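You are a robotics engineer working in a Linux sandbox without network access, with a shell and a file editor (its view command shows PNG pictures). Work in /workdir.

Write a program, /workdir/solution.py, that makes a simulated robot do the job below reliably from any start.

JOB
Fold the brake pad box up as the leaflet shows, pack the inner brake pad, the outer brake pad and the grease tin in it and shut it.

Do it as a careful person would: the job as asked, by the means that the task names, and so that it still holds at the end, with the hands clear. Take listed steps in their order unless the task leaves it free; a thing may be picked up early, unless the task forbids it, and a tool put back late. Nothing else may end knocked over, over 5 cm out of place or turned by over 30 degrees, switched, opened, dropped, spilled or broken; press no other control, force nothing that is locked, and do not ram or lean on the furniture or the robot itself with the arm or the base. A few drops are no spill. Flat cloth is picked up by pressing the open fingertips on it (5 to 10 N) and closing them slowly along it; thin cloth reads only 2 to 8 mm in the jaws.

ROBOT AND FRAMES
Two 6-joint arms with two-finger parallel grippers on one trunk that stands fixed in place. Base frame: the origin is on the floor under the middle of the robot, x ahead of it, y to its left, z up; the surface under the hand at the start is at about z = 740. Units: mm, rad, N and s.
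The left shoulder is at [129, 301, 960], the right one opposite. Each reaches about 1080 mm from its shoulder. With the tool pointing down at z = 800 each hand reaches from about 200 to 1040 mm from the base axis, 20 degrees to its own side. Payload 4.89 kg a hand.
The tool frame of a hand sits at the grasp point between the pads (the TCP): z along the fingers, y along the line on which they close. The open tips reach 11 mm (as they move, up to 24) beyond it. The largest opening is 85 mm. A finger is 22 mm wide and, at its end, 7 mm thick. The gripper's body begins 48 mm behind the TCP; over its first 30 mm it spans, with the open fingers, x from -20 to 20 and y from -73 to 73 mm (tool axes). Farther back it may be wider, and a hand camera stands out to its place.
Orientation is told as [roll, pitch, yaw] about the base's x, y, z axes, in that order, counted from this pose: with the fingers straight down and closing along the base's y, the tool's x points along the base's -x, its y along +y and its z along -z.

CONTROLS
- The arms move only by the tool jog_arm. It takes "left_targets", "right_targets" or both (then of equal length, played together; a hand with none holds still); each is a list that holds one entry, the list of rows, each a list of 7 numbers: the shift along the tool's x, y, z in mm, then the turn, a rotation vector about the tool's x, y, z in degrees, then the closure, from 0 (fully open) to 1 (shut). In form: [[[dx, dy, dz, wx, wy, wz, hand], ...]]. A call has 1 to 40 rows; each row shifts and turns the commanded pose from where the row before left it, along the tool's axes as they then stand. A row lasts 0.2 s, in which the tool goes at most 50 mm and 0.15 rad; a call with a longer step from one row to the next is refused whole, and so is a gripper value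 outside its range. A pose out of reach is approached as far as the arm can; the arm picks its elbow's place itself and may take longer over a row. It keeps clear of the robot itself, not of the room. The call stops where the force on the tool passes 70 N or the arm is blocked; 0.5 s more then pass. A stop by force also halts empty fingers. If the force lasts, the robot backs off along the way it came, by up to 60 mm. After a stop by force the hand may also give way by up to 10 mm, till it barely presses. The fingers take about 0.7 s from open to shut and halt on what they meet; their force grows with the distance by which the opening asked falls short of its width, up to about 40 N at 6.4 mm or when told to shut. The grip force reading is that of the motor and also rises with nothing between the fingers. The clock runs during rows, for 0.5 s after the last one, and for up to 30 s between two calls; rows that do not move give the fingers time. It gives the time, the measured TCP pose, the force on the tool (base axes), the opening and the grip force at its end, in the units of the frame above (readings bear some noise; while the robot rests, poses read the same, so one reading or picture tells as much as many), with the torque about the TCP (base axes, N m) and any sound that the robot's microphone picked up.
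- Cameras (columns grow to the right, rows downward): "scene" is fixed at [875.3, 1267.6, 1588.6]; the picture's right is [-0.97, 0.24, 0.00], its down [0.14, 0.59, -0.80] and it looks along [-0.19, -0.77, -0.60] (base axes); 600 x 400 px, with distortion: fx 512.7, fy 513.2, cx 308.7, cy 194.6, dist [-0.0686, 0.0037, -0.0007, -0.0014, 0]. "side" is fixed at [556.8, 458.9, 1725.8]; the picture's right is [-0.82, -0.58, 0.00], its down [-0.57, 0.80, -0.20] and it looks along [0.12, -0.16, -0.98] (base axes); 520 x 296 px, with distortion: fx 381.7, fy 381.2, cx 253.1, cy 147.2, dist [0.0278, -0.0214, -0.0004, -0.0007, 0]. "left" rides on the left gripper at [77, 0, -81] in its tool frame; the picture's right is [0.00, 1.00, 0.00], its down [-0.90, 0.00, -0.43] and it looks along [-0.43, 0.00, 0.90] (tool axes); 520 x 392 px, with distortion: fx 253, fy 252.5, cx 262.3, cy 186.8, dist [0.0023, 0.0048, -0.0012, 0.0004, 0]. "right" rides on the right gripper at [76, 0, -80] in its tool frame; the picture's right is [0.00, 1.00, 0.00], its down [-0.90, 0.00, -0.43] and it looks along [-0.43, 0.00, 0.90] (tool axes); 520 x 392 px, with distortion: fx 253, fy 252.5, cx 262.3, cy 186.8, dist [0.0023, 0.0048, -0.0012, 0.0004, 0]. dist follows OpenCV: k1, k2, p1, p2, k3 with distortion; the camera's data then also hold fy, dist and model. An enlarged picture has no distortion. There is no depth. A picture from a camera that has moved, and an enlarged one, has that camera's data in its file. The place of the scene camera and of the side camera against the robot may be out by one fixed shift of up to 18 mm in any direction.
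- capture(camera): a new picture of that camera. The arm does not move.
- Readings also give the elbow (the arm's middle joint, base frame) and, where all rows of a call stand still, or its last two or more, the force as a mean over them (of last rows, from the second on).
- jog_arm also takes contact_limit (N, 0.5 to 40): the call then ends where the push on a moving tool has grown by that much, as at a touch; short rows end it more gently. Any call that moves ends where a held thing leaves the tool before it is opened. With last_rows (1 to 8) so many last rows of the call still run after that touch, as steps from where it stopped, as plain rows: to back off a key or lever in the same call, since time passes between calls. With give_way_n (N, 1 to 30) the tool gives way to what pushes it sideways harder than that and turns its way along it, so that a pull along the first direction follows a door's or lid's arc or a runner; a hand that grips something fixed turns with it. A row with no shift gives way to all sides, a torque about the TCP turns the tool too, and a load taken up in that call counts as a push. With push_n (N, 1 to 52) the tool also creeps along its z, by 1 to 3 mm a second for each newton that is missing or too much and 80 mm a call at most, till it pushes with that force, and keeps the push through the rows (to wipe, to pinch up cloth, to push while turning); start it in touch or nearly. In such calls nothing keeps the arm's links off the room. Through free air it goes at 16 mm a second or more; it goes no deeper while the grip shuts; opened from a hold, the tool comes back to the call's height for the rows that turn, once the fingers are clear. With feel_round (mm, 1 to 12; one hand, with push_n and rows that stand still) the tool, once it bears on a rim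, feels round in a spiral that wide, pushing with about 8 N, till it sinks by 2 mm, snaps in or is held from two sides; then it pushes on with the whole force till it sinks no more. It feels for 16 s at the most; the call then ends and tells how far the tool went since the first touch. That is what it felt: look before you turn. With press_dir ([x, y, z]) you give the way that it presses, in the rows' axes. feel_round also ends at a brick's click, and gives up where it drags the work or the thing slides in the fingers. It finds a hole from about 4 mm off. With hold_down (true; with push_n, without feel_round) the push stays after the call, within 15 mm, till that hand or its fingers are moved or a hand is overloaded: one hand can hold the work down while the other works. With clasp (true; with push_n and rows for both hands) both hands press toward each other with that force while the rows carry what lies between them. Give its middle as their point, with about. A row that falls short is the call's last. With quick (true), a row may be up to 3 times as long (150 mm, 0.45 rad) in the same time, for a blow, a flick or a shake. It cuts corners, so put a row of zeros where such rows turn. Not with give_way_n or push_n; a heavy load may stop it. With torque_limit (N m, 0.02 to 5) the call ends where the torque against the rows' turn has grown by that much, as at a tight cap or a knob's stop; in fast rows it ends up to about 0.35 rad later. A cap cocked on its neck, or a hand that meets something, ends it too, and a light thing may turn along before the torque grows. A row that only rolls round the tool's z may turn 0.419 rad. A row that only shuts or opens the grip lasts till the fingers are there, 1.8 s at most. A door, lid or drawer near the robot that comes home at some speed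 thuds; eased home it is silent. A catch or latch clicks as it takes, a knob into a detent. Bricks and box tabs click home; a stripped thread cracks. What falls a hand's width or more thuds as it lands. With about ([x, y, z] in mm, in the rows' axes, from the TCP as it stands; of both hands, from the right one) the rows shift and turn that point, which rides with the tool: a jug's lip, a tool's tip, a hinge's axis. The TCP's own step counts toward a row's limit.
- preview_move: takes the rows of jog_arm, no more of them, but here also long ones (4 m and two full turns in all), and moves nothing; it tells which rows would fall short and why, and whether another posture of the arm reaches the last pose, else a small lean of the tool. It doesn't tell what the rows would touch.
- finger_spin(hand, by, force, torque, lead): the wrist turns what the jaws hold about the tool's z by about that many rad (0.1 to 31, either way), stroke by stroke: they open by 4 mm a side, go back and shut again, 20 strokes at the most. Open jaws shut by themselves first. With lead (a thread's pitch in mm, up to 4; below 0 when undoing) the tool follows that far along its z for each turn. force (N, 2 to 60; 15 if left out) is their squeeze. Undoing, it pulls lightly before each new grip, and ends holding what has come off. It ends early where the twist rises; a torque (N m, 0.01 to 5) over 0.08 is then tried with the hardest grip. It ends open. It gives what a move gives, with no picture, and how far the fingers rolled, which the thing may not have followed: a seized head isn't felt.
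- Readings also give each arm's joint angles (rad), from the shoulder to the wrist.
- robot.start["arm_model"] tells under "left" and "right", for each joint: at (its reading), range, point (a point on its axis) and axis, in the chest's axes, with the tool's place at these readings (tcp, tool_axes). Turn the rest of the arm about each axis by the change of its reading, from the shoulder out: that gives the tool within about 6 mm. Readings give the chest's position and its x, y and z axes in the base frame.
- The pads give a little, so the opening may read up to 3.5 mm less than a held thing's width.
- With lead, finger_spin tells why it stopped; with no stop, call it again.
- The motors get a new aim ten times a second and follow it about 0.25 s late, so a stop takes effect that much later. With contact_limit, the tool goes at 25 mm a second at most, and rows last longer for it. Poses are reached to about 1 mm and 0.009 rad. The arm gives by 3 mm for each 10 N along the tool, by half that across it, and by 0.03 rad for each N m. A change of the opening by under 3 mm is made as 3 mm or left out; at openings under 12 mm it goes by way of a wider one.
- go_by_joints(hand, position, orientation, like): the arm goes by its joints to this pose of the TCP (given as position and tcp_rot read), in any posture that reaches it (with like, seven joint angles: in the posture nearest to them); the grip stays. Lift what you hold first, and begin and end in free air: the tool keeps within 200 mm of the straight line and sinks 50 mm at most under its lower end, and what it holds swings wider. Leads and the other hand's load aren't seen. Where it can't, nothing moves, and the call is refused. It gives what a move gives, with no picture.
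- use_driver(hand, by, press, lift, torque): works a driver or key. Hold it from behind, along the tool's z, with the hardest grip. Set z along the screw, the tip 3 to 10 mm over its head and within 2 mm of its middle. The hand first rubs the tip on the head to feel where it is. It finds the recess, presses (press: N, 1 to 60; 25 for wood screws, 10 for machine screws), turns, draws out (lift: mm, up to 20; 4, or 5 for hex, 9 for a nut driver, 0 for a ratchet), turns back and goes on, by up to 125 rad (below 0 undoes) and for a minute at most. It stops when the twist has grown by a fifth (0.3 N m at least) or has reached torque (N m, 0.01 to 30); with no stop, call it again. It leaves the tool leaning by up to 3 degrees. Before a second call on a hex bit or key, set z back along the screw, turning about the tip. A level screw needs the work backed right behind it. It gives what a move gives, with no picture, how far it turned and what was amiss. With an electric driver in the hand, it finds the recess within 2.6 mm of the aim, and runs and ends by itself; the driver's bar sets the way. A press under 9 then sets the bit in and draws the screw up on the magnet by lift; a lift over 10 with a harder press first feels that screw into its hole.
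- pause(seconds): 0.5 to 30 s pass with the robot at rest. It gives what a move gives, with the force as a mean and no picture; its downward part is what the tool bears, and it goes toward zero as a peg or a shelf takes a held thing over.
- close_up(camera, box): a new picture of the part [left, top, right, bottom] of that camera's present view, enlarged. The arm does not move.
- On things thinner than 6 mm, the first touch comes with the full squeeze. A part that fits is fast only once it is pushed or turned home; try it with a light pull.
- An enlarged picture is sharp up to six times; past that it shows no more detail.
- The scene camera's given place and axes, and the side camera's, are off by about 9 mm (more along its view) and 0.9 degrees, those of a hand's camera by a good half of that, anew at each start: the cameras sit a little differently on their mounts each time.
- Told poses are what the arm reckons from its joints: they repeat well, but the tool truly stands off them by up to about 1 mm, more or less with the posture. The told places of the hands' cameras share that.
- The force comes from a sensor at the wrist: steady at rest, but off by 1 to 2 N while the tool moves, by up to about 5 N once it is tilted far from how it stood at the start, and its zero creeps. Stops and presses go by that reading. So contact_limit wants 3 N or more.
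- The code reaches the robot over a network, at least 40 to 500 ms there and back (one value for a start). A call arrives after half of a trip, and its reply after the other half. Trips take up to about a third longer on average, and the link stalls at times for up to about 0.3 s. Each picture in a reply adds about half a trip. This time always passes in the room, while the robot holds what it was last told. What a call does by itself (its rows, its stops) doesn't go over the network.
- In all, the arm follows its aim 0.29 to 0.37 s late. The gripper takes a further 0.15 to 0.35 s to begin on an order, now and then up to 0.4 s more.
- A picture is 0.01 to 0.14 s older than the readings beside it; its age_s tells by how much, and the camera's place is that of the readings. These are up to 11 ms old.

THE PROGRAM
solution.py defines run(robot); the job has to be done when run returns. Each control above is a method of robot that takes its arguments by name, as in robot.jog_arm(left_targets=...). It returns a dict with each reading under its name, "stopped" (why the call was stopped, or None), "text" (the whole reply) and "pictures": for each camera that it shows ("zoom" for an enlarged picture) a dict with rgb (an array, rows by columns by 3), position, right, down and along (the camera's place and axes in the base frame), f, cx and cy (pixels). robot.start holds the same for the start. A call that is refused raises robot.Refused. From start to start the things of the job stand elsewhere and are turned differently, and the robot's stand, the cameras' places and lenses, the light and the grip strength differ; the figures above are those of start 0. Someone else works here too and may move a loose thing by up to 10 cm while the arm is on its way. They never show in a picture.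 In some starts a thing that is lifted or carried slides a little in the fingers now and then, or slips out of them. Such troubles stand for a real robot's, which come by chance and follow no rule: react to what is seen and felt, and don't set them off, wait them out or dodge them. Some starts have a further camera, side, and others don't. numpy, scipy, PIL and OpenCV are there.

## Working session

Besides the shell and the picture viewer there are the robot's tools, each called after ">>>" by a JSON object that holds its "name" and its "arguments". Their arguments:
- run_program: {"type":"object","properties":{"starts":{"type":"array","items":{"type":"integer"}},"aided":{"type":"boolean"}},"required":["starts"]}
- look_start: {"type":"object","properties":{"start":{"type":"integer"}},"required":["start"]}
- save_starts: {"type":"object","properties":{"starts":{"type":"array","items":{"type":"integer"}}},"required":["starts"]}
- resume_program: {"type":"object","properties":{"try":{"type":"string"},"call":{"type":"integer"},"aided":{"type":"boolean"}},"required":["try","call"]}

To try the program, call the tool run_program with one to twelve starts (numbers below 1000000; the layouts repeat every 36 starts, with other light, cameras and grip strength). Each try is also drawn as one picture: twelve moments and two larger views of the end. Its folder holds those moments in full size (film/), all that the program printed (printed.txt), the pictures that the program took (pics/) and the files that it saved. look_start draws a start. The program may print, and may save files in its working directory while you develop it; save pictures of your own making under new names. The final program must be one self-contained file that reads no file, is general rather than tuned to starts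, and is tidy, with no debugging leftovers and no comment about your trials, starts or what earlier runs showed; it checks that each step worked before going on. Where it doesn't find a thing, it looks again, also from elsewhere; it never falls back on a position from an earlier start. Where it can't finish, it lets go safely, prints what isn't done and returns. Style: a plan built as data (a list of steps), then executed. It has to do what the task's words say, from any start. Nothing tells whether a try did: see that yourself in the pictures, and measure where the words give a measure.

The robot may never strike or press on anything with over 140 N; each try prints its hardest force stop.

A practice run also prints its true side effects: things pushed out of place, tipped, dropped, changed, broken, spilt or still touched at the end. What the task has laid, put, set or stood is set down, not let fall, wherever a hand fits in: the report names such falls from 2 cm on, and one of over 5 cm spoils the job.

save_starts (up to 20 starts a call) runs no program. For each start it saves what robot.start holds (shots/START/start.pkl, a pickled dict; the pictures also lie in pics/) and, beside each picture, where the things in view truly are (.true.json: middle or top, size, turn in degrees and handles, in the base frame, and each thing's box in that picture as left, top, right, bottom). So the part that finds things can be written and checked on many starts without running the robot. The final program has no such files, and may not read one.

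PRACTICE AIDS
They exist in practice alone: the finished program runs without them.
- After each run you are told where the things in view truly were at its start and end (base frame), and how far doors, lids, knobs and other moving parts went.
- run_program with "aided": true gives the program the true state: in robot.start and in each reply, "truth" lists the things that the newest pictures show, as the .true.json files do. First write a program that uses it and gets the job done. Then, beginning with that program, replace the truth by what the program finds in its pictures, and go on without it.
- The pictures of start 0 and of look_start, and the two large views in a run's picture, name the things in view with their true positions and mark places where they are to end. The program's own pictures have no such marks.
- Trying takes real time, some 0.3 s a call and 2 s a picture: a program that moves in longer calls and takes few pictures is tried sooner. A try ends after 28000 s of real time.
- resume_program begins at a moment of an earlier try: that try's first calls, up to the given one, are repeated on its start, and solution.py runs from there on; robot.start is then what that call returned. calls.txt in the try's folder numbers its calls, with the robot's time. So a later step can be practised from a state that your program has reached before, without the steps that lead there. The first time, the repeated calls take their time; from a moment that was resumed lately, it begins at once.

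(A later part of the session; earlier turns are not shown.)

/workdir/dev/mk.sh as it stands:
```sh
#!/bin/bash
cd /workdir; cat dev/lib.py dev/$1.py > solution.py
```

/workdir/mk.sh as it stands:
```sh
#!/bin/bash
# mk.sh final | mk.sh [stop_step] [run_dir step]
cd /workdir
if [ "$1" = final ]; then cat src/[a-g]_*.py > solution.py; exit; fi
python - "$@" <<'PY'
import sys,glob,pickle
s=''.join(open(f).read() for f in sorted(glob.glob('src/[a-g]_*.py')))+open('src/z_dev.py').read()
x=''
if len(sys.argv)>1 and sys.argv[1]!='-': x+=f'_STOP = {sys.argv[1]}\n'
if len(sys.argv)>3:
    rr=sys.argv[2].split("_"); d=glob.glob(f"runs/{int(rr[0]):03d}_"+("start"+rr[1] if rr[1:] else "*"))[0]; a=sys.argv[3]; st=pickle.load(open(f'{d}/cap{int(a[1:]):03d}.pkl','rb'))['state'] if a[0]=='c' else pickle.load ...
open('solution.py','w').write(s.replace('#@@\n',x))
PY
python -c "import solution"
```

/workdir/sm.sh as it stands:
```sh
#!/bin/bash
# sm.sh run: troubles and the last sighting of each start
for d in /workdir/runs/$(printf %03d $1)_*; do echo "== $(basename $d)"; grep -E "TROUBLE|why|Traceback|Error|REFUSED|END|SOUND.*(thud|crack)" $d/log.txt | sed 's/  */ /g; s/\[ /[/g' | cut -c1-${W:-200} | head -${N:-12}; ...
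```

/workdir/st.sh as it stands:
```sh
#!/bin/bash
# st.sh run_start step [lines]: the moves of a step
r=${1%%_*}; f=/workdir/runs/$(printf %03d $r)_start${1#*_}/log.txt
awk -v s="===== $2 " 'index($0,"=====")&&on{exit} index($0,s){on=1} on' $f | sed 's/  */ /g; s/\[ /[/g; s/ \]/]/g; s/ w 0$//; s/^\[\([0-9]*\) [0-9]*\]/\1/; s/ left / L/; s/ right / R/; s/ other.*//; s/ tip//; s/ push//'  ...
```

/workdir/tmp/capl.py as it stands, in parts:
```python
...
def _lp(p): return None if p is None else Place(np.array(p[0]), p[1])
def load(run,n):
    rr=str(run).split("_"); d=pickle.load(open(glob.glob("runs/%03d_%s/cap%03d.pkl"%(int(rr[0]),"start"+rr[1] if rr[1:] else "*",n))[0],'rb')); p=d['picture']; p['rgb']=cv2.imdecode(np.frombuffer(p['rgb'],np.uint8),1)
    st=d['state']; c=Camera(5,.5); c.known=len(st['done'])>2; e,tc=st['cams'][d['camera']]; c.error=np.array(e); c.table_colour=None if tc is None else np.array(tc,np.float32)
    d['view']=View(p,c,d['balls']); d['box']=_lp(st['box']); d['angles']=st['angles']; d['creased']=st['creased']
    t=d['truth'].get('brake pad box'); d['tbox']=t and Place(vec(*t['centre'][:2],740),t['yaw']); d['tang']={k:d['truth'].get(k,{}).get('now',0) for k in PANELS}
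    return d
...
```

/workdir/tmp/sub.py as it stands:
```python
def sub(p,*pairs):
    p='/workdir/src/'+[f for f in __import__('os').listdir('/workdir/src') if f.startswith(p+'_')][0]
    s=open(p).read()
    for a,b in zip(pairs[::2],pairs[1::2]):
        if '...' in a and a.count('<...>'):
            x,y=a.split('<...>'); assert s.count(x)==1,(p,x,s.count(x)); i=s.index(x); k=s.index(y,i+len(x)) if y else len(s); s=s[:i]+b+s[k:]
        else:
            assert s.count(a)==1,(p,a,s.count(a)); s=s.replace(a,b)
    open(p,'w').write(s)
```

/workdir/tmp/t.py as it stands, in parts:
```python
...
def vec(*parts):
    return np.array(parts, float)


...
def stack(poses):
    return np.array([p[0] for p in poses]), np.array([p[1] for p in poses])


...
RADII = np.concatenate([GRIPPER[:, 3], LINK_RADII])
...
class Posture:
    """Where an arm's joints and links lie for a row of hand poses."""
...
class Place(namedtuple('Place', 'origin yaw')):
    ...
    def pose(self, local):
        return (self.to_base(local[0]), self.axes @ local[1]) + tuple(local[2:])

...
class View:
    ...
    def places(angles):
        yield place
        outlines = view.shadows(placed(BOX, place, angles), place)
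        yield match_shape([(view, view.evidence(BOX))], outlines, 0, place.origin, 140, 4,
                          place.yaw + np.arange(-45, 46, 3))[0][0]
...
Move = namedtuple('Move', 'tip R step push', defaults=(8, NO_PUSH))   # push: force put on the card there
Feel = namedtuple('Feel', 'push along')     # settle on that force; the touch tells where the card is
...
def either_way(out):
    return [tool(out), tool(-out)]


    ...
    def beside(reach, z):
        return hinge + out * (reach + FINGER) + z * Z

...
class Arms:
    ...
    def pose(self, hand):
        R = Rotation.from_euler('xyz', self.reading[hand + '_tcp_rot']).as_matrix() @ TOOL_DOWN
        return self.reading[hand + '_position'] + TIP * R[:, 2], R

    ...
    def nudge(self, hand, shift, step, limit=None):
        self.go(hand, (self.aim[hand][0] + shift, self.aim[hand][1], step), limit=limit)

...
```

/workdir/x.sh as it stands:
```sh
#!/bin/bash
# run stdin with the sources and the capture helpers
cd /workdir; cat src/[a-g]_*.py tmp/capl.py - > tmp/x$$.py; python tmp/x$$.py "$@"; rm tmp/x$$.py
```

View /workdir/runs/075_start27/film.png

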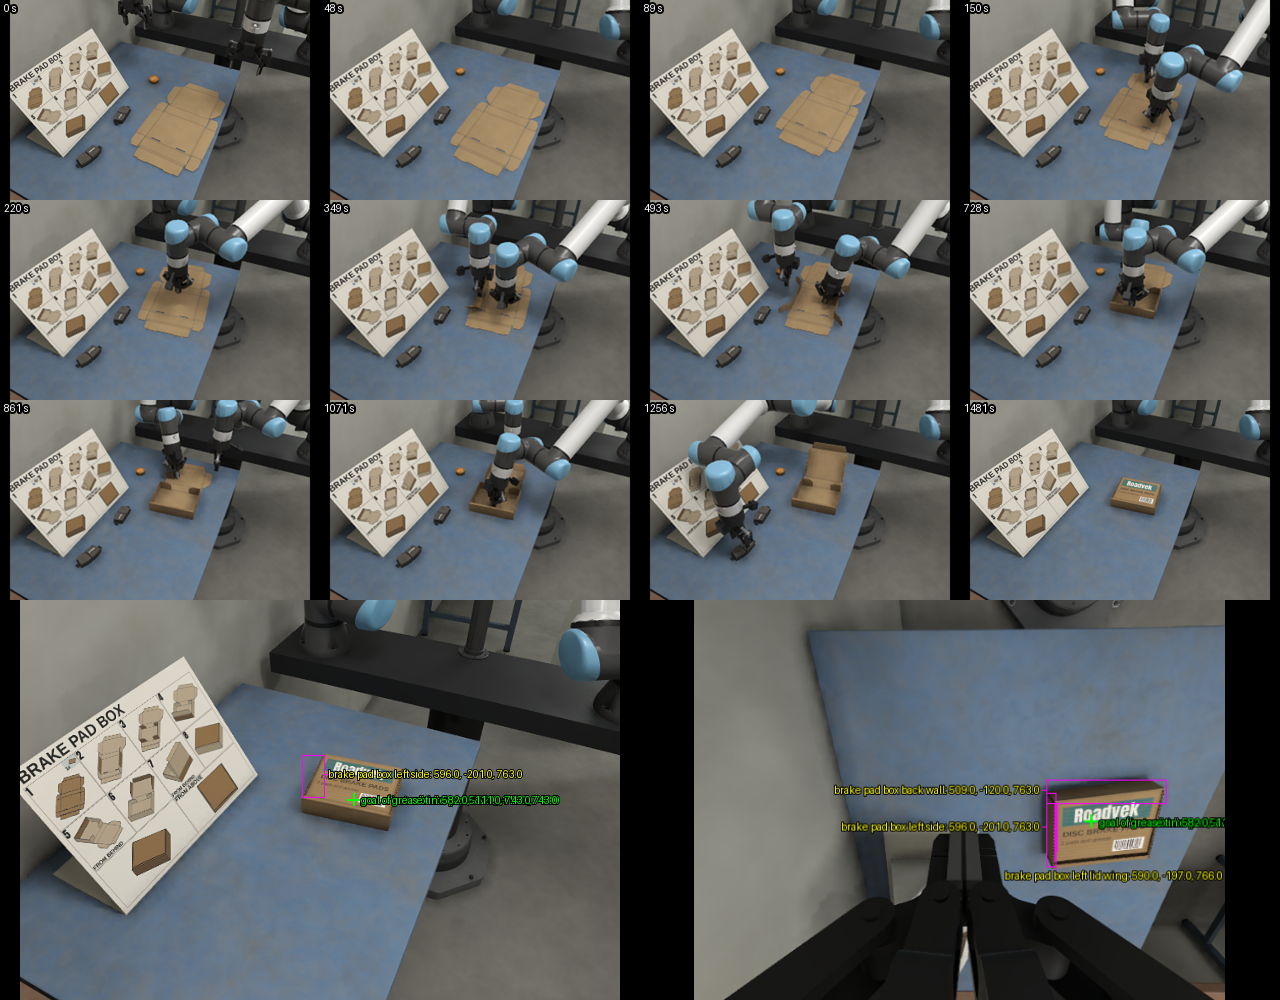

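```bash
cd /workdir/tmp; python - <<'EOF'
from sub import sub
sub('d', """    first = [start, Move(beside(length + clear, 0), R, 4, -4 * Z), Feel(-4 * Z, Z),
             Move(beside(length + clear, .8), R), Move(beside(edge, .8), R, 4), Move(beside(edge, 0), R, 2, -8 * Z),
             Feel(-8 * Z, Z), Move(beside(edge, 0), R, 2, squeeze), Feel(squeeze, None)]
""", """    first = [start, Move(beside(length + clear, 3), R, 5), Move(beside(length + clear, 0), R, 1.5, -4 * Z),
             Feel(-4 * Z, Z), Move(beside(length + clear, .8), R), Move(beside(edge, .8), R, 4),
             Move(beside(edge, 0), R, 1.5, -8 * Z), Feel(-8 * Z, Z),
             Move(beside(edge, 0), R, 2, squeeze), Feel(squeeze, None)]
""",
"""        return [Move(vec(0, -183, 30), R), Move(vec(0, -182, 1), R)] + [Move(vec(0, y, z), R, 3) for y, z in (
            (-173, 1), (-167, 8), (-161, 14), (-151, 24), (-136, 38), (-121, 50), (-106, 59), (-89, 63), (-73, 62),
            (-61, 57), (-52, 50), (-33, 38), (-32, 30), (-32, 4.5))]
""", """        return [Move(vec(0, -183, 30), R), Move(vec(0, -183, 5), R)] + [Move(vec(0, y, z), R, 3) for y, z in (
            (-179, 1), (-173, 1), (-167, 8), (-161, 14), (-151, 24), (-136, 38), (-121, 50), (-106, 59), (-89, 63),
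            (-73, 62), (-61, 57), (-52, 50), (-33, 38), (-32, 30), (-32, 4.5))]
""")
sub('g', "self.arms.nudge(hand, -8 * Z, 4)", "self.arms.nudge(hand, -8 * Z, 2)")
sub('e', "for place, lift in ((places[0], 50), (places[0], 0), (places[len(places) // 2], 0), (places[-1], 0)):",
 "for i, lift in ((0, 50), (0, 28), (0, 0), (len(places) // 2, 0), (-1, 0)):\n        place = places[i]")
EOF
cd ..; ./st.sh 75_27 7 22 12
```

```text
237 R1 [-37.5 26.5 6.2] aim [-37.8 28.1 -13.1] [0.8 -3.3 -45.]
238 L5 [-0.1 -180.4 -0.3] aim [0.4 -180.3 -2.8] [-0.2 0.8 -3.9]
239 L7 [0.6 -176.8 -0.5] aim [0.9 -173.7 -5.5] [1.4 9.3 -8.2]
240 L4 [0.8 -176.5 -0.1] aim [-1.7 -166.4 -5.5] [-1.4 24.2 -6.]
241 L2 [0.9 -176.2 -0.1] aim [-0.4 -170.3 -3.1] [-0.8 15.6 -3.8]
242 L11 [1.2 -174.8 13.8] aim [0.9 -170.3 12.3] [2.2 11.4 -0.3]
243 L18 [1.8 -159. 38.] aim [1.8 -155.3 35.4] [-0.6 8.3 -3.7]
245 L4 [0.8 -186.5 37.4] aim [1.3 -186.9 37.4] [-0.7 0.1 0.2]
248 L81 [-1.2 -32. 4.5] aim [-0. -33.2 4.5] [-0.1 -2.3 -1.5]
249 R2 [-37.4 26.8 6.5] aim [-37.6 33.9 -16.5] [-0.8 10.4 -49.7]
250 L3 [-1.2 -33.5 4.] aim [-0.3 -36.1 6.] [1.1 -5.2 0.4]
251 L2 [-1.3 -36.1 4.] aim [-0.4 -38.7 6.2] [0.9 -6.3 2.7]
252 L2 [-1.2 -37.9 3.3] aim [-0.1 -40.9 5.2] [2.2 -6.1 3.5]
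253 L2 [-1.1 -39.2 2.6] aim [0.2 -43. 3.6] [1.5 -8.5 1.2]
254 L2 [-1.2 -40.1 2.7] aim [0.2 -45.5 3.7] [-0.6 -14.3 -0.6]
255 L3 [-1.2 -40.8 3.] aim [-0.2 -48.5 5.3] [0.5 -17.7 0.6]
256 L3 [-1.5 -44.6 4.4] aim [-0.4 -51.3 6.5] [-1.2 -15.5 1.3]
257 L2 [-1.5 -47.1 4.5] aim [-0.6 -53.9 7.2] [-1.9 -15.4 0.4]
258 L3 [-1.6 -49.6 4.9] aim [-0.8 -56.7 8.3] [-1.4 -14.5 1.9]
259 SOUND heard: click, click
259 L25 [-0.6 -56.9 8.9] aim [3.6 -65.4 4.6] [1. -26.5 -13.]
261 L6 [-0.8 -51. 9.] aim [-0. -49.2 9.] [-0. 0.5 -0.3]
```

```bash
cd /workdir/tmp; python - <<'EOF'
from sub import sub
sub('d', "(-179, 1), (-173, 1)", "(-182, 1), (-173, 1)")
EOF
cd ..; ./mk.sh
```

```text
(no output)
```

>>> {"name": "run_program", "arguments": {"starts": [31,32,33,34,35,3,7,9], "aided": true}}

```text
start 31: the program ran to its end; ended at 1406 s after 534 calls; force stops 1, the hardest at 70 N; side effects: none; picture: runs/076_start31/film.png
truly, at the start (base frame, mm): brake pad box middle [713.0, -162.0, 741.0], turned 93.0 degrees; inner brake pad middle [959.0, -322.0, 749.0], turned 149.0 degrees; brake pad box inside top [712.0, -162.0, 743.0], turned 93.0 degrees; outer brake pad middle [774.0, -347.0, 749.0], turned 143.0 degrees; grease tin middle [534.0, -348.0, 749.0], turned -119.0 degrees; brake pad box right back ear middle [612.0, -54.0, 741.0], turned to 0.0 degrees (shut 90.0, open 0.0); brake pad box right lid wing middle [519.0, -69.0, 741.0], turned to 0.0 degrees (shut 90.0, open 0.0); brake pad box right side middle [707.0, -49.0, 741.0], turned to 0.0 degrees (shut 90.0, open 0.0); brake pad box lid middle [527.0, -172.0, 741.0], turned to 0.0 degrees (shut 90.0, open 0.0); brake pad box back wall middle [618.0, -167.0, 741.0], turned to -0.0 degrees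 (shut 90.0, open 0.0); brake pad box lid flap middle [442.0, -177.0, 741.0], turned to 0.0 degrees (shut 90.0, open 0.0); box leaflet middle [727.0, -534.0, 873.0], turned 180.0 degrees; brake pad box left lid wing middle [530.0, -275.0, 741.0], turned to 0.0 degrees (shut 90.0, open 0.0); brake pad box right front ear middle [805.0, -44.0, 741.0], turned to -0.0 degrees (shut 90.0, open 0.0); brake pad box left back ear middle [624.0, -280.0, 741.0], turned to 0.0 degrees (shut 90.0, open 0.0); brake pad box front wall middle [809.0, -157.0, 741.0], turned to -0.0 degrees (shut 90.0, open 0.0)
truly, at the end (base frame, mm): brake pad box middle [567.0, -126.0, 741.0], turned 95.0 degrees; inner brake pad middle [569.0, -175.0, 752.0], turned -176.0 degrees; brake pad box inside top [565.0, -126.0, 743.0], turned 95.0 degrees; outer brake pad middle [557.0, -79.0, 752.0], turned -176.0 degrees; grease tin middle [565.0, -128.0, 752.0], turned -114.0 degrees; brake pad box left back ear middle [502.0, -199.0, 762.0], turned to 89.5 degrees (shut 90.0, open 0.0); brake pad box left lid wing middle [570.0, -212.0, 765.0], turned to 95.0 degrees (shut 90.0, open 0.0); brake pad box left side middle [575.0, -217.0, 763.0], turned to 91.2 degrees (shut 90.0, open 0.0); brake pad box back wall middle [493.0, -132.0, 763.0], turned to 88.5 degrees (shut 90.0, open 0.0); brake pad box lid middle [561.0, -127.0, 781.0], turned to 94.1 degrees (shut 90.0, open 0.0)
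truly, parts that move: brake pad box right back ear turns from 90 (shut) to 0 (open) degrees: 0 at the start, -78.9 to 156 on the way, 89.4 at the end; brake pad box right lid wing turns from 90 (shut) to 0 (open) degrees: 0 at the start, 0 to 172 on the way, 93.5 at the end; brake pad box right side turns from 90 (shut) to 0 (open) degrees: 0 at the start, 0 to 161 on the way, 89.4 at the end; brake pad box lid turns from 90 (shut) to 0 (open) degrees: 0 at the start, -0.2 to 94.1 on the way, 94.1 at the end; brake pad box back wall turns from 90 (shut) to 0 (open) degrees: -0 at the start, -0.3 to 90.6 on the way, 88.5 at the end; brake pad box lid flap turns from 90 (shut) to 0 (open) degrees: 0 at the start, 0 to 94.4 on the way, 85.7 at the end; brake pad box left lid wing turns from 90 (shut) to 0 (open) degrees: 0 at the start, 0 to 172 on the way, 95 at the end; brake pad box right front ear turns from 90 (shut) to 0 (open) degrees: -0 at the start, -78.9 to 156.3 on the way, 89.5 at the end
fold the lid's flap: stopped in row 5 (right hand): the force on the tool passed its limit at 70 N (the readings are from after the stop); the commanded pose is now the measured one
The box is folded, packed and shut.

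start 32: the program ran to its end; ended at 1401 s after 571 calls; force stops 0; side effects: none; picture: runs/076_start32/film.png
truly, at the start (base frame, mm): brake pad box middle [798.0, 515.0, 741.0], turned 113.0 degrees; inner brake pad middle [981.0, 362.0, 749.0], turned -27.0 degrees; brake pad box inside top [797.0, 515.0, 743.0], turned 113.0 degrees; outer brake pad middle [881.0, 279.0, 749.0], turned 110.0 degrees; grease tin middle [692.0, 257.0, 749.0], turned 99.0 degrees; brake pad box right lid wing middle [584.0, 537.0, 741.0], turned to 0.0 degrees (shut 90.0, open 0.0); brake pad box lid flap middle [547.0, 409.0, 741.0], turned to 0.0 degrees (shut 90.0, open 0.0); brake pad box right back ear middle [667.0, 582.0, 741.0], turned to 0.0 degrees (shut 90.0, open 0.0); brake pad box lid middle [627.0, 443.0, 741.0], turned to -0.0 degrees (shut 90.0, open 0.0); brake pad box back wall middle [710.0, 478.0, 741.0], turned to -0.0 degrees (shut 90.0, open 0.0)
truly, at the end (base frame, mm): brake pad box middle [571.0, 62.0, 741.0], turned 99.0 degrees; inner brake pad middle [577.0, 13.0, 752.0], turned -171.0 degrees; brake pad box inside top [569.0, 62.0, 743.0], turned 99.0 degrees; outer brake pad middle [564.0, 109.0, 752.0], turned -172.0 degrees; grease tin middle [569.0, 62.0, 752.0], turned 154.0 degrees
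truly, parts that move: brake pad box right lid wing turns from 90 (shut) to 0 (open) degrees: 0 at the start, 0 to 172 on the way, 92.5 at the end; brake pad box lid flap turns from 90 (shut) to 0 (open) degrees: 0 at the start, 0 to 95.4 on the way, 85.1 at the end; brake pad box right back ear turns from 90 (shut) to 0 (open) degrees: 0 at the start, -78.9 to 155.5 on the way, 89.4 at the end; brake pad box lid turns from 90 (shut) to 0 (open) degrees: -0 at the start, -0.2 to 94.5 on the way, 94.5 at the end; brake pad box back wall turns from 90 (shut) to 0 (open) degrees: -0 at the start, -0.3 to 90.6 on the way, 87.2 at the end; brake pad box left side turns from 90 (shut) to 0 (open) degrees: 0 at the start, 0 to 161.2 on the way, 91.2 at the end; brake pad box left front ear turns from 90 (shut) to 0 (open) degrees: -0 at the start, -78.9 to 157.4 on the way, 89.6 at the end; brake pad box left back ear turns from 90 (shut) to 0 (open) degrees: 0 at the start, -78.9 to 157.8 on the way, 89.4 at the end
The box is folded, packed and shut.

start 33: the program ran to its end; ended at 1646 s after 603 calls; force stops 0; side effects: none; picture: runs/076_start33/film.png
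truly, at the start (base frame, mm): brake pad box middle [690.0, 229.0, 741.0], turned 125.0 degrees; inner brake pad middle [1073.0, 364.0, 749.0], turned 99.0 degrees; brake pad box inside top [689.0, 228.0, 743.0], turned 125.0 degrees; outer brake pad middle [893.0, 172.0, 749.0], turned 74.0 degrees; grease tin middle [773.0, 57.0, 749.0], turned 12.0 degrees; brake pad box left lid wing middle [594.0, 37.0, 741.0], turned to 0.0 degrees (shut 90.0, open 0.0); brake pad box lid flap middle [467.0, 74.0, 741.0], turned to 0.0 degrees (shut 90.0, open 0.0); brake pad box right side middle [625.0, 322.0, 741.0], turned to 0.0 degrees (shut 90.0, open 0.0); brake pad box right front ear middle [706.0, 378.0, 741.0], turned to -0.0 degrees (shut 90.0, open 0.0); brake pad box left back ear middle [677.0, 82.0, 741.0], turned to 0.0 degrees (shut 90.0, open 0.0); brake pad box lid middle [537.0, 123.0, 741.0], turned to 0.0 degrees (shut 90.0, open 0.0); brake pad box right back ear middle [547.0, 268.0, 741.0], turned to 0.0 degrees (shut 90.0, open 0.0); brake pad box back wall middle [611.0, 175.0, 741.0], turned to -0.0 degrees (shut 90.0, open 0.0); brake pad box right lid wing middle [476.0, 206.0, 741.0], turned to 0.0 degrees (shut 90.0, open 0.0); brake pad box left side middle [755.0, 137.0, 741.0], turned to 0.0 degrees (shut 90.0, open 0.0); brake pad box front wall middle [769.0, 284.0, 741.0], turned to -0.0 degrees (shut 90.0, open 0.0)
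truly, at the end (base frame, mm): brake pad box middle [578.0, 153.0, 741.0], turned 175.0 degrees; inner brake pad middle [626.0, 144.0, 752.0], turned 85.0 degrees; brake pad box inside top [578.0, 152.0, 743.0], turned 175.0 degrees; outer brake pad middle [528.0, 154.0, 752.0], turned 87.0 degrees; grease tin middle [576.0, 151.0, 752.0], turned 37.0 degrees; brake pad box right front ear middle [520.0, 230.0, 763.0], turned to 89.6 degrees (shut 90.0, open 0.0); brake pad box wall top middle [584.0, 224.0, 785.0], turned to 88.1 degrees (shut 90.0, open 0.0)
truly, parts that move: brake pad box left lid wing turns from 90 (shut) to 0 (open) degrees: 0 at the start, -0.2 to 172 on the way, 93.7 at the end; brake pad box lid flap turns from 90 (shut) to 0 (open) degrees: 0 at the start, 0 to 95.5 on the way, 85.1 at the end; brake pad box right side turns from 90 (shut) to 0 (open) degrees: 0 at the start, 0 to 160.5 on the way, 90.9 at the end; brake pad box right front ear turns from 90 (shut) to 0 (open) degrees: -0 at the start, -78.2 to 156.3 on the way, 89.6 at the end; brake pad box left back ear turns from 90 (shut) to 0 (open) degrees: 0 at the start, -78.9 to 158.3 on the way, 89.4 at the end; brake pad box lid turns from 90 (shut) to 0 (open) degrees: 0 at the start, -0.2 to 94.4 on the way, 94.4 at the end; brake pad box right back ear turns from 90 (shut) to 0 (open) degrees: 0 at the start, -78.2 to 156.3 on the way, 89.4 at the end; brake pad box back wall turns from 90 (shut) to 0 (open) degrees: -0 at the start, -0.3 to 90.6 on the way, 87.2 at the end
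The box is folded, packed and shut.

start 34: the program ran to its end; ended at 1247 s after 475 calls; force stops 0; side effects: none; picture: runs/076_start34/film.png
truly, at the start (base frame, mm): brake pad box middle [720.0, 325.0, 741.0], turned 162.0 degrees; inner brake pad middle [944.0, 258.0, 749.0], turned -70.0 degrees; brake pad box inside top [720.0, 324.0, 743.0], turned 162.0 degrees; outer brake pad middle [880.0, 174.0, 749.0], turned -32.0 degrees; grease tin middle [693.0, -26.0, 749.0], turned -109.0 degrees; brake pad box right side middle [613.0, 361.0, 741.0], turned to 0.0 degrees (shut 90.0, open 0.0); brake pad box right front ear middle [644.0, 454.0, 741.0], turned to -0.0 degrees (shut 90.0, open 0.0); brake pad box right back ear middle [583.0, 271.0, 741.0], turned to 0.0 degrees (shut 90.0, open 0.0); brake pad box right lid wing middle [562.0, 178.0, 741.0], turned to 0.0 degrees (shut 90.0, open 0.0); brake pad box lid flap middle [634.0, 67.0, 741.0], turned to 0.0 degrees (shut 90.0, open 0.0); brake pad box front wall middle [750.0, 416.0, 741.0], turned to -0.0 degrees (shut 90.0, open 0.0); brake pad box back wall middle [690.0, 234.0, 741.0], turned to -0.0 degrees (shut 90.0, open 0.0); brake pad box wall top middle [758.0, 440.0, 741.0], turned to -0.0 degrees (shut 90.0, open 0.0); brake pad box inner wall middle [766.0, 463.0, 741.0], turned to 0.0 degrees (shut 90.0, open 0.0); brake pad box lid middle [661.0, 148.0, 741.0], turned to 0.0 degrees (shut 90.0, open 0.0); brake pad box left lid wing middle [758.0, 113.0, 741.0], turned to 0.0 degrees (shut 90.0, open 0.0)
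truly, at the end (base frame, mm): brake pad box middle [605.0, 142.0, 741.0], turned 165.0 degrees; inner brake pad middle [650.0, 126.0, 752.0], turned -105.0 degrees; brake pad box inside top [604.0, 141.0, 743.0], turned 165.0 degrees; outer brake pad middle [555.0, 152.0, 752.0], turned -105.0 degrees; grease tin middle [604.0, 139.0, 752.0], turned -64.0 degrees; brake pad box right front ear middle [561.0, 227.0, 763.0], turned to 89.6 degrees (shut 90.0, open 0.0)
truly, parts that move: brake pad box right side turns from 90 (shut) to 0 (open) degrees: 0 at the start, 0 to 160.6 on the way, 90.4 at the end; brake pad box right front ear turns from 90 (shut) to 0 (open) degrees: -0 at the start, -78.5 to 154.6 on the way, 89.6 at the end; brake pad box right back ear turns from 90 (shut) to 0 (open) degrees: 0 at the start, -78.4 to 155 on the way, 89.4 at the end; brake pad box right lid wing turns from 90 (shut) to 0 (open) degrees: 0 at the start, 0 to 172 on the way, 92.9 at the end; brake pad box lid flap turns from 90 (shut) to 0 (open) degrees: 0 at the start, 0 to 95 on the way, 84.4 at the end; brake pad box front wall turns from 90 (shut) to 0 (open) degrees: -0 at the start, -0.1 to 90.6 on the way, 89.3 at the end; brake pad box back wall turns from 90 (shut) to 0 (open) degrees: -0 at the start, -0.3 to 90.6 on the way, 87.2 at the end; brake pad box wall top turns from 90 (shut) to 0 (open) degrees: -0 at the start, -0 to 98.7 on the way, 88.5 at the end
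The box is folded, packed and shut.

start 35: the program ran to its end; ended at 1427 s after 566 calls; force stops 0; side effects: none; picture: runs/076_start35/film.png
truly, at the start (base frame, mm): brake pad box middle [614.0, 292.0, 741.0], turned -52.0 degrees; inner brake pad middle [1013.0, 371.0, 749.0], turned -110.0 degrees; brake pad box inside top [616.0, 293.0, 743.0], turned -52.0 degrees; outer brake pad middle [565.0, 5.0, 749.0], turned 127.0 degrees; grease tin middle [712.0, 121.0, 749.0], turned 111.0 degrees; brake pad box left back ear middle [621.0, 439.0, 741.0], turned to 0.0 degrees (shut 90.0, open 0.0); brake pad box left side middle [545.0, 381.0, 741.0], turned to 0.0 degrees (shut 90.0, open 0.0); box leaflet middle [893.0, 50.0, 873.0], turned -134.0 degrees; brake pad box right front ear middle [606.0, 142.0, 741.0], turned to -0.0 degrees (shut 90.0, open 0.0); brake pad box left lid wing middle [701.0, 489.0, 741.0], turned to 0.0 degrees (shut 90.0, open 0.0); brake pad box back wall middle [690.0, 350.0, 741.0], turned to -0.0 degrees (shut 90.0, open 0.0); brake pad box lid middle [762.0, 406.0, 741.0], turned to 0.0 degrees (shut 90.0, open 0.0); brake pad box left front ear middle [468.0, 321.0, 741.0], turned to -0.0 degrees (shut 90.0, open 0.0); brake pad box right side middle [684.0, 202.0, 741.0], turned to 0.0 degrees (shut 90.0, open 0.0); brake pad box front wall middle [539.0, 233.0, 741.0], turned to -0.0 degrees (shut 90.0, open 0.0); brake pad box wall top middle [519.0, 218.0, 741.0], turned to -0.0 degrees (shut 90.0, open 0.0)
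truly, at the end (base frame, mm): brake pad box middle [478.0, 101.0, 741.0], turned 0.0 degrees; inner brake pad middle [429.0, 105.0, 752.0], turned -90.0 degrees; brake pad box inside top [478.0, 102.0, 743.0], turned 0.0 degrees; outer brake pad middle [524.0, 102.0, 752.0], turned 90.0 degrees; grease tin middle [476.0, 104.0, 752.0], turned 114.0 degrees; brake pad box left back ear middle [412.0, 172.0, 763.0], turned to 89.4 degrees (shut 90.0, open 0.0); brake pad box back wall middle [478.0, 176.0, 763.0], turned to 87.3 degrees (shut 90.0, open 0.0)
truly, parts that move: brake pad box left back ear turns from 90 (shut) to 0 (open) degrees: 0 at the start, -78.9 to 158.1 on the way, 89.4 at the end; brake pad box left side turns from 90 (shut) to 0 (open) degrees: 0 at the start, 0 to 161 on the way, 90.7 at the end; brake pad box right front ear turns from 90 (shut) to 0 (open) degrees: -0 at the start, -78.9 to 156.3 on the way, 89.6 at the end; brake pad box left lid wing turns from 90 (shut) to 0 (open) degrees: 0 at the start, 0 to 172 on the way, 96.1 at the end; brake pad box back wall turns from 90 (shut) to 0 (open) degrees: -0 at the start, -0.3 to 90.6 on the way, 87.3 at the end; brake pad box lid turns from 90 (shut) to 0 (open) degrees: 0 at the start, -0.2 to 95.4 on the way, 95.4 at the end; brake pad box left front ear turns from 90 (shut) to 0 (open) degrees: -0 at the start, -78.9 to 155.5 on the way, 89.6 at the end; brake pad box right side turns from 90 (shut) to 0 (open) degrees: 0 at the start, 0 to 161.1 on the way, 91 at the end
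slide the blank within reach: stopped in row 8 (left hand): the held thing left the tool; the commanded pose is now the measured one
pack the inner brake pad: the box has been moved
pack the inner brake pad: there is no way to slide the inner brake pad
pack the outer brake pad: the box isn't seen where it should be
pack the outer brake pad: the outer brake pad meets something on its way down
The box is folded, packed and shut.

start 3: the program ran to its end; ended at 1261 s after 478 calls; force stops 0; side effects: none; picture: runs/076_start3/film.png
truly, at the start (base frame, mm): brake pad box middle [717.0, 27.0, 741.0], turned -20.0 degrees; inner brake pad middle [1055.0, 321.0, 749.0], turned 82.0 degrees; brake pad box inside top [718.0, 29.0, 743.0], turned -20.0 degrees; outer brake pad middle [957.0, 83.0, 749.0], turned -155.0 degrees; grease tin middle [804.0, -213.0, 749.0], turned 82.0 degrees; brake pad box left lid wing middle [685.0, 240.0, 741.0], turned to 0.0 degrees (shut 90.0, open 0.0); brake pad box left back ear middle [644.0, 156.0, 741.0], turned to 0.0 degrees (shut 90.0, open 0.0); brake pad box lid middle [781.0, 202.0, 741.0], turned to 0.0 degrees (shut 90.0, open 0.0); brake pad box lid flap middle [811.0, 283.0, 741.0], turned to 0.0 degrees (shut 90.0, open 0.0); brake pad box back wall middle [750.0, 117.0, 741.0], turned to -0.0 degrees (shut 90.0, open 0.0); brake pad box inner wall middle [667.0, -109.0, 741.0], turned to 0.0 degrees (shut 90.0, open 0.0); brake pad box left side middle [611.0, 66.0, 741.0], turned to 0.0 degrees (shut 90.0, open 0.0); brake pad box wall top middle [675.0, -86.0, 741.0], turned to -0.0 degrees (shut 90.0, open 0.0); brake pad box right front ear middle [789.0, -104.0, 741.0], turned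 to -0.0 degrees (shut 90.0, open 0.0); brake pad box front wall middle [684.0, -63.0, 741.0], turned to -0.0 degrees (shut 90.0, open 0.0); brake pad box right lid wing middle [879.0, 169.0, 741.0], turned to 0.0 degrees (shut 90.0, open 0.0)
truly, at the end (base frame, mm): brake pad box middle [703.0, -1.0, 741.0], turned -21.0 degrees; inner brake pad middle [658.0, 21.0, 752.0], turned 69.0 degrees; brake pad box inside top [704.0, 0.0, 743.0], turned -21.0 degrees; outer brake pad middle [744.0, -21.0, 752.0], turned -111.0 degrees; grease tin middle [703.0, 2.0, 752.0], turned 91.0 degrees
truly, parts that move: brake pad box left lid wing turns from 90 (shut) to 0 (open) degrees: 0 at the start, 0 to 172 on the way, 94.2 at the end; brake pad box left back ear turns from 90 (shut) to 0 (open) degrees: 0 at the start, -78.9 to 156.3 on the way, 89.4 at the end; brake pad box lid turns from 90 (shut) to 0 (open) degrees: 0 at the start, -0.3 to 93 on the way, 93 at the end; brake pad box lid flap turns from 90 (shut) to 0 (open) degrees: 0 at the start, 0 to 95.9 on the way, 86.4 at the end; brake pad box back wall turns from 90 (shut) to 0 (open) degrees: -0 at the start, -0.3 to 90.6 on the way, 87.1 at the end; brake pad box inner wall turns from 90 (shut) to 0 (open) degrees: 0 at the start, 0 to 99.7 on the way, 90.3 at the end; brake pad box left side turns from 90 (shut) to 0 (open) degrees: 0 at the start, 0 to 161 on the way, 91.5 at the end; brake pad box wall top turns from 90 (shut) to 0 (open) degrees: -0 at the start, -0 to 98.9 on the way, 88.8 at the end
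The box is folded, packed and shut.

start 7: the program ran to its end; ended at 1285 s after 513 calls; force stops 0; side effects: none; picture: runs/076_start7/film.png
truly, at the start (base frame, mm): brake pad box middle [718.0, 286.0, 741.0], turned 132.0 degrees; inner brake pad middle [1065.0, 336.0, 749.0], turned -15.0 degrees; brake pad box inside top [717.0, 285.0, 743.0], turned 132.0 degrees; outer brake pad middle [941.0, 270.0, 749.0], turned -30.0 degrees; grease tin middle [790.0, 78.0, 749.0], turned -129.0 degrees; brake pad box right side middle [642.0, 370.0, 741.0], turned to 0.0 degrees (shut 90.0, open 0.0); brake pad box right front ear middle [715.0, 435.0, 741.0], turned to -0.0 degrees (shut 90.0, open 0.0); brake pad box right back ear middle [572.0, 306.0, 741.0], turned to 0.0 degrees (shut 90.0, open 0.0); brake pad box left lid wing middle [647.0, 83.0, 741.0], turned to 0.0 degrees (shut 90.0, open 0.0); brake pad box lid flap middle [516.0, 104.0, 741.0], turned to 0.0 degrees (shut 90.0, open 0.0); brake pad box front wall middle [789.0, 350.0, 741.0], turned to -0.0 degrees (shut 90.0, open 0.0); brake pad box right lid wing middle [509.0, 236.0, 741.0], turned to 0.0 degrees (shut 90.0, open 0.0); brake pad box wall top middle [808.0, 367.0, 741.0], turned to -0.0 degrees (shut 90.0, open 0.0); brake pad box back wall middle [647.0, 222.0, 741.0], turned to -0.0 degrees (shut 90.0, open 0.0); brake pad box inner wall middle [826.0, 383.0, 741.0], turned to 0.0 degrees (shut 90.0, open 0.0); brake pad box lid middle [580.0, 161.0, 741.0], turned to 0.0 degrees (shut 90.0, open 0.0)
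truly, at the end (base frame, mm): brake pad box middle [609.0, 168.0, 741.0], turned 132.0 degrees; inner brake pad middle [640.0, 130.0, 752.0], turned 41.0 degrees; brake pad box inside top [608.0, 167.0, 743.0], turned 132.0 degrees; outer brake pad middle [574.0, 204.0, 752.0], turned 42.0 degrees; grease tin middle [604.0, 168.0, 752.0], turned -117.0 degrees; brake pad box right side middle [548.0, 236.0, 763.0], turned to 90.5 degrees (shut 90.0, open 0.0); brake pad box right lid wing middle [549.0, 229.0, 767.0], turned to 94.9 degrees (shut 90.0, open 0.0)
truly, parts that move: brake pad box right side turns from 90 (shut) to 0 (open) degrees: 0 at the start, 0 to 160.5 on the way, 90.5 at the end; brake pad box right front ear turns from 90 (shut) to 0 (open) degrees: -0 at the start, -78.2 to 155.3 on the way, 89.6 at the end; brake pad box right back ear turns from 90 (shut) to 0 (open) degrees: 0 at the start, -78.1 to 155.6 on the way, 89.4 at the end; brake pad box left lid wing turns from 90 (shut) to 0 (open) degrees: 0 at the start, 0 to 172 on the way, 95.6 at the end; brake pad box lid flap turns from 90 (shut) to 0 (open) degrees: 0 at the start, 0 to 95.5 on the way, 85.3 at the end; brake pad box front wall turns from 90 (shut) to 0 (open) degrees: -0 at the start, -0.1 to 90.6 on the way, 89.3 at the end; brake pad box right lid wing turns from 90 (shut) to 0 (open) degrees: 0 at the start, 0 to 172 on the way, 94.9 at the end; brake pad box wall top turns from 90 (shut) to 0 (open) degrees: -0 at the start, -0 to 98.8 on the way, 88.6 at the end
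pack the outer brake pad: stopped in row 8 (left hand): the held thing left the tool; the commanded pose is now the measured one
pack the outer brake pad: stopped in row 6 (left hand): the held thing left the tool; the commanded pose is now the measured one
The box is folded, packed and shut.

start 9: the program ran to its end; ended at 1280 s after 521 calls; force stops 0; side effects: none; picture: runs/076_start9/film.png
truly, at the start (base frame, mm): brake pad box middle [744.0, -22.0, 741.0], turned 86.0 degrees; inner brake pad middle [900.0, -346.0, 749.0], turned -100.0 degrees; brake pad box inside top [743.0, -22.0, 743.0], turned 86.0 degrees; outer brake pad middle [756.0, -250.0, 749.0], turned -111.0 degrees; grease tin middle [460.0, -225.0, 749.0], turned 19.0 degrees; box leaflet middle [617.0, -447.0, 873.0], turned 175.0 degrees; brake pad box right back ear middle [658.0, 97.0, 741.0], turned to 0.0 degrees (shut 90.0, open 0.0); brake pad box right lid wing middle [563.0, 94.0, 741.0], turned to 0.0 degrees (shut 90.0, open 0.0); brake pad box back wall middle [649.0, -15.0, 741.0], turned to -0.0 degrees (shut 90.0, open 0.0); brake pad box right side middle [753.0, 91.0, 741.0], turned to 0.0 degrees (shut 90.0, open 0.0); brake pad box lid middle [559.0, -9.0, 741.0], turned to 0.0 degrees (shut 90.0, open 0.0); brake pad box lid flap middle [473.0, -3.0, 741.0], turned to 0.0 degrees (shut 90.0, open 0.0); brake pad box right front ear middle [850.0, 83.0, 741.0], turned to -0.0 degrees (shut 90.0, open 0.0); brake pad box left back ear middle [642.0, -128.0, 741.0], turned to 0.0 degrees (shut 90.0, open 0.0); brake pad box left lid wing middle [549.0, -112.0, 741.0], turned to 0.0 degrees (shut 90.0, open 0.0); brake pad box front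 wall middle [840.0, -29.0, 741.0], turned to -0.0 degrees (shut 90.0, open 0.0)
truly, at the end (base frame, mm): brake pad box middle [570.0, -116.0, 741.0], turned 96.0 degrees; inner brake pad middle [569.0, -164.0, 752.0], turned -175.0 degrees; brake pad box inside top [568.0, -116.0, 743.0], turned 96.0 degrees; outer brake pad middle [562.0, -68.0, 752.0], turned -174.0 degrees; grease tin middle [566.0, -115.0, 752.0], turned 39.0 degrees; box leaflet middle [617.0, -447.0, 873.0], turned 175.0 degrees; brake pad box left back ear middle [506.0, -190.0, 763.0], turned to 89.4 degrees (shut 90.0, open 0.0); brake pad box left lid wing middle [573.0, -202.0, 765.0], turned to 93.4 degrees (shut 90.0, open 0.0); brake pad box left side middle [579.0, -207.0, 763.0], turned to 90.5 degrees (shut 90.0, open 0.0); brake pad box back wall middle [495.0, -123.0, 763.0], turned to 87.2 degrees (shut 90.0, open 0.0); brake pad box lid middle [563.0, -117.0, 782.0], turned to 95.1 degrees (shut 90.0, open 0.0)
truly, parts that move: brake pad box right back ear turns from 90 (shut) to 0 (open) degrees: 0 at the start, -78.9 to 156.5 on the way, 89.4 at the end; brake pad box right lid wing turns from 90 (shut) to 0 (open) degrees: 0 at the start, 0 to 172 on the way, 94.5 at the end; brake pad box back wall turns from 90 (shut) to 0 (open) degrees: -0 at the start, -0.3 to 90.6 on the way, 87.2 at the end; brake pad box right side turns from 90 (shut) to 0 (open) degrees: 0 at the start, 0 to 160.9 on the way, 90.8 at the end; brake pad box lid turns from 90 (shut) to 0 (open) degrees: 0 at the start, -0.3 to 95.1 on the way, 95.1 at the end; brake pad box lid flap turns from 90 (shut) to 0 (open) degrees: 0 at the start, 0 to 93.1 on the way, 84.4 at the end; brake pad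 box right front ear turns from 90 (shut) to 0 (open) degrees: -0 at the start, -78.9 to 155.4 on the way, 89.6 at the end; brake pad box left back ear turns from 90 (shut) to 0 (open) degrees: 0 at the start, -78.9 to 155.8 on the way, 89.4 at the end
The box is folded, packed and shut.
```

```bash
cd /workdir; ./sm.sh 76 | grep -v "see share" | cut -c1-170; W=200 ./st.sh 76_31 10 16; ls runs/076_start31/film runs/076_start31/pics | head -30
```

```text
== 076_start3
[478 1261] END cpu 36
== 076_start31
[349 931] TROUBLE stopped in row 5 (right hand): the force on the tool passed its limit ['perform', 'lift_edge', 'perform', 'go', 'play']
[349 931] why ['stopped in row 5 (right hand): the force on the tool passed its limit at 70 N (the readings are from after the stop); the commanded pose is now the measur
[534 1406] END cpu 42
== 076_start32
[571 1400] END cpu 64
== 076_start33
[603 1645] END cpu 86
== 076_start34
[475 1247] END cpu 36
== 076_start35
[36 74] TROUBLE stopped in row 8 (left hand): the held thing left the tool; the comman ['clear_away', 'set_down', 'travel', 'follow', 'play']
[36 74] why ['stopped in row 8 (left hand): the held thing left the tool; the commanded pose is now the measured one'] gap [268.]
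[403 1051] TROUBLE the box has been moved ['run', 'run', 'carry_out', 'carry_out', '<lambda>', 'pack']
[405 1058] TROUBLE the left arm has no free way ['carry_out', 'recover', 'let_go', 'set_down', 'travel', 'follow']
[419 1085] TROUBLE there is no way to slide the inner brake pad ['carry_out', 'carry_out', '<lambda>', 'pack', 'draw_near', 'thing_slide']
[462 1187] TROUBLE the box isn't seen where it should be ['carry_out', 'carry_out', '<lambda>', 'pack', 'see_box']
[489 1244] TROUBLE the outer brake pad meets something on its way down ['run', 'carry_out', 'carry_out', '<lambda>', 'pack', 'let_down']
[566 1427] END cpu 59
== 076_start7
[434 1094] TROUBLE stopped in row 8 (left hand): the held thing left the tool; the comman ['<lambda>', 'pack', 'travel', 'follow', 'play']
[434 1094] why ['stopped in row 8 (left hand): the held thing left the tool; the commanded pose is now the measured one'] gap [446.]
[447 1121] TROUBLE stopped in row 6 (left hand): the held thing left the tool; the comman ['<lambda>', 'pack', 'travel', 'follow', 'play']
[447 1121] why ['stopped in row 6 (left hand): the held thing left the tool; the commanded pose is now the measured one'] gap [446.]
[513 1285] END cpu 37
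== 076_start9
[521 1280] END cpu 43
330 ===== 10 fold the lid's flap
332 L15 [19.8 154.1 60.] aim [19.2 156.8 61.6] [-1.1 -0.1 -1.2]
333 L3 [19.1 156.8 62.2] aim [19.2 156.8 61.6] [-0.3 -1. -1.3]
334 L7 [19.5 156.6 12.] aim [19.2 156.8 11.6] [-0. 0.6 0.8]
335 L4 [19.9 156.8 4.6] aim [19.2 156.8 3.6] [0. -0.7 -1.3]
336 L2 [19.8 156.6 3.7] aim [19.2 156.8 -3.1] [-2.5 -3.3 -16.]
338 see share 1.00 moved 1.3 box [591.4 -122.6] 95.5 err [-0.5 0.6] 0.5 | fw=90/89? wt=90/90 iw=90/88 ls=94/92 lfe=90/90? lbe=87/88 lw=97/95 rs=95/92 rfe=88/90? rbe=94/87 rw=99/94
339 R14 [0.7 305.7 57.] aim [0. 306.5 57.] [0.7 -0.9 0.2]
340 R3 [0.1 306.1 56.2] aim [0. 306.5 57.] [0.5 -0.8 0.5]
341 R6 [0.3 306.3 12.1] aim [0. 306.5 12.] [0.1 0.2 -0.2]
342 L5 [19.6 155.4 3.4] aim [24. 163.1 -18.6] [2.7 7.7 -46.5]
343 L1 [19.6 155.4 3.4] aim [22.8 161.6 -17.1] [1.8 6.5 -44.9]
344 R6 [0.6 306.6 -0.2] aim [-0.2 307. -1.4] [-1.7 1.1 -4.8]
345 R6 [-0.3 300.8 -0.2] aim [-0.4 301.5 -2.7] [1.1 -1.9 -9.9]
346 R1 [-0.3 300.8 -0.2] aim [-0.4 301.5 -2.1] [1.2 -1.6 -9.9]
347 R1 [-0.3 300.8 -0.2] aim [-0.4 301.5 -1.5] [0.7 -0.6 -6.1]
runs/076_start31/film:
00_0s.png
01_52s.png
02_88s.png
03_151s.png
04_213s.png
05_346s.png
06_475s.png
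07_697s.png
08_822s.png
09_1017s.png
10_1191s.png
11_1406s.png

runs/076_start31/pics:
000_left.json
000_left.png
000_right.json
000_right.png
000_scene.json
000_scene.png
000_side.json
000_side.png
001_scene.json
001_scene.png
002_right.json
002_right.png
003_left.json
003_left.png
004_side.json
```

```bash
cd /workdir; W=220 ./st.sh 76_31 10 12 16; ./x.sh <<'EOF'
for run,n,tipl,tipr in (('76_31',338,None,None),('75_27',345,None,None)):
    d=load(run,n); st=d['state']; box=_lp(st['box']); L=(np.array(st['aim']['left'][0])+[0,0,6],np.array(st['aim']['left'][1]))
    for R in either_way(Y):
        P=box.pose((vec(0,300.5,0),R)); A=Posture('right',*stack([P])); B=Posture('left',*stack([L]))
        a,b=A.balls[0],B.balls[0]; D=np.linalg.norm(a[:,None]-b,axis=-1)-RADII[:,None]-RADII
        i,j=np.unravel_index(D.argmin(),D.shape)
        print(run,P[0],R[:,0],'roll',A.roll,'gap',D.min().round(),i,j,'minx',(a[:,0]-RADII).min().round(),(a[:,0]-RADII).argmin(),a[10],'knuckle',A.knuckle,'elbow',A.elbow, 'slack',A.slack)
EOF
```

```text
347 R1 [-0.3 300.8 -0.2] aim [-0.4 301.5 -1.5] [0.7 -0.6 -6.1]
348 R1 [-0.3 300.8 -0.2] aim [-0.4 301.5 -2.1] [1.3 -1.3 -9.3]
349 TROUBLE stopped in row 5 (right hand): the force on the tool passed its limit ['perform', 'lift_edge', 'perform', 'go', 'play']
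349 why ['stopped in row 5 (right hand): the force on the tool passed its limit at 70 N (the readings are from after the stop); the commanded pose is now the measured one'] gap [43.]
349 Lat [434.6 -118. 744.2] local [19.6 155.6 4.2] z [-0.12, -0.17, -0.98] roll [46.] slack [355.] [0.1 -0.1 -3.2]
349 Rat [293. -151.6 740.] local [-0.2 299.8 0.] z [-0.01, -0.0, -1.0] roll [21.] slack [62.] [1.3 0.1 0.2]
350 R9 [-0.3 299.6 84.5] aim [-0.2 299.8 85.] [0.4 -0.2 0.]
351 L8 [19.8 155.5 83.3] aim [19.8 155.6 85.] [-0.5 0.2 0.5]
354 see share 1.00 moved 1.0 box [592. -121.9] 95.6 err [0.1 -0.] 0.6 | fw=90/89? wt=90/90 iw=90/89 flap=0/0 ls=94/92 lfe=90/90? lbe=87/88 lw=97/95 rs=95/92 rfe=88/90? rbe=94/87 rw=99/94
356 R14 [-21.9 149.4 63.8] aim [-20.5 150. 64.5] [0.4 0.3 0.4]
357 R3 [-20.7 150.1 65.1] aim [-20.5 150. 64.5] [0.3 0.5 0.2]
358 R7 [-20.7 149.4 14.5] aim [-20.5 150. 14.5] [-0. -0.1 -0.1]
76_31 [ 293.5 -151.6  740. ] [0. 1. 0.] roll [21.3] gap 44.0 17 19 minx -64.0 34 [ 211.9 -159.6  867. ] knuckle [[ 204.2 -196.8 1006. ]] elbow [[ 144.8 -377.1 1374.2]] slack [59.5]
76_31 [ 293.5 -151.6  740. ] [-0. -1. -0.] roll [-158.7] gap 8.0 10 5 minx -64.0 34 [ 375.1 -143.6  867. ] knuckle [[ 204.2 -196.8 1006. ]] elbow [[ 144.8 -377.1 1374.2]] slack [59.5]
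75_27 [ 311.4 -147.   740. ] [0. 1. 0.] roll [17.9] gap 45.0 9 5 minx -63.0 34 [ 230.3 -158.9  867. ] knuckle [[ 221.7 -191.2 1006. ]] elbow [[ 154.3 -373.6 1371.8]] slack [76.1]
75_27 [ 311.4 -147.   740. ] [-0. -1. -0.] roll [-162.1] gap 8.0 10 5 minx -63.0 34 [ 392.6 -135.2  867. ] knuckle [[ 221.7 -191.2 1006. ]] elbow [[ 154.3 -373.6 1371.8]] slack [49.5]
```

```bash
cd /workdir; cat exp.sh; ls -t tmp/*.py | head -5; sed -n 1,30p tmp/e.py; grep -E "^\[34[2-9] " runs/076_start31/log.txt | sed 's/  */ /g' | cut -c1-200 | head -8;  grep -E "^\[3(49|50) " runs/075_start27/log.txt | sed 's/  */ /g' | cut -c1-200
```

```text
#!/bin/bash
# exp.sh run step < code defining exp(j)
cd /workdir; ./mk.sh - $1 $2; cat - >> solution.py; printf '\ndef _run(robot):\n    exp(Job(robot))\n' >> solution.py; python -c "import solution"
tmp/t.py
tmp/dry.py
tmp/e6.py
tmp/e5.py
tmp/seetest.py
from sub import sub
sub('d', "Brace = namedtuple", "Meet = namedtuple('Meet', 'push')           # check that the card bears at least that force\nBrace = namedtuple",
"R, 115, 26) + [Move(", "R, 115, 26) + [Meet(-2 * Y), Move(")
sub('g', """            elif kind is Press:
""", """            elif kind is Meet:
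                if arms.push(hand) @ box.axes @ action.push < action.push @ action.push:
                    raise Trouble('the card has slipped from the finger')
            elif kind is Press:
""")
[342 920] left 5 tip [ 19.6 155.4 3.4] aim [ 24. 163.1 -18.6] push [ 2.7 7.7 -46.5] other [ 0.3 0.1 -0.1] w 0
[343 922] left 1 tip [ 19.6 155.4 3.4] aim [ 22.8 161.6 -17.1] push [ 1.8 6.5 -44.9] other [ 0.1 -0. -0.2] w 0
[344 924] right 6 tip [ 0.6 306.6 -0.2] aim [ -0.2 307. -1.4] push [-1.7 1.1 -4.8] other [ 1.7 6.1 -45.3] w 0
[345 926] right 6 tip [ -0.3 300.8 -0.2] aim [ -0.4 301.5 -2.7] push [ 1.1 -1.9 -9.9] other [ 1.7 6.5 -44.7] w 0
[346 927] right 1 tip [ -0.3 300.8 -0.2] aim [ -0.4 301.5 -2.1] push [ 1.2 -1.6 -9.9] other [ 2. 6.1 -44.9] w 0
[347 928] right 1 tip [ -0.3 300.8 -0.2] aim [ -0.4 301.5 -1.5] push [ 0.7 -0.6 -6.1] other [ 1.9 6.2 -44.9] w 0
[348 929] right 1 tip [ -0.3 300.8 -0.2] aim [ -0.4 301.5 -2.1] push [ 1.3 -1.3 -9.3] other [ 1.7 6.3 -44.9] w 0
[349 931] TROUBLE stopped in row 5 (right hand): the force on the tool passed its limit ['perform', 'lift_edge', 'perform', 'go', 'play']
[349 956] left 5 tip [ 19.6 156.4 3.6] aim [ 24. 163.6 -18.3] push [ 6. 9. -46.1] other [-0.3 -0.2 -0.4] w 0
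[350 957] left 1 tip [ 19.5 156.4 3.5] aim [ 21.7 161.5 -16.4] push [ 0.3 3.6 -43.8] other [-0.1 0. -0.4] w 0
```

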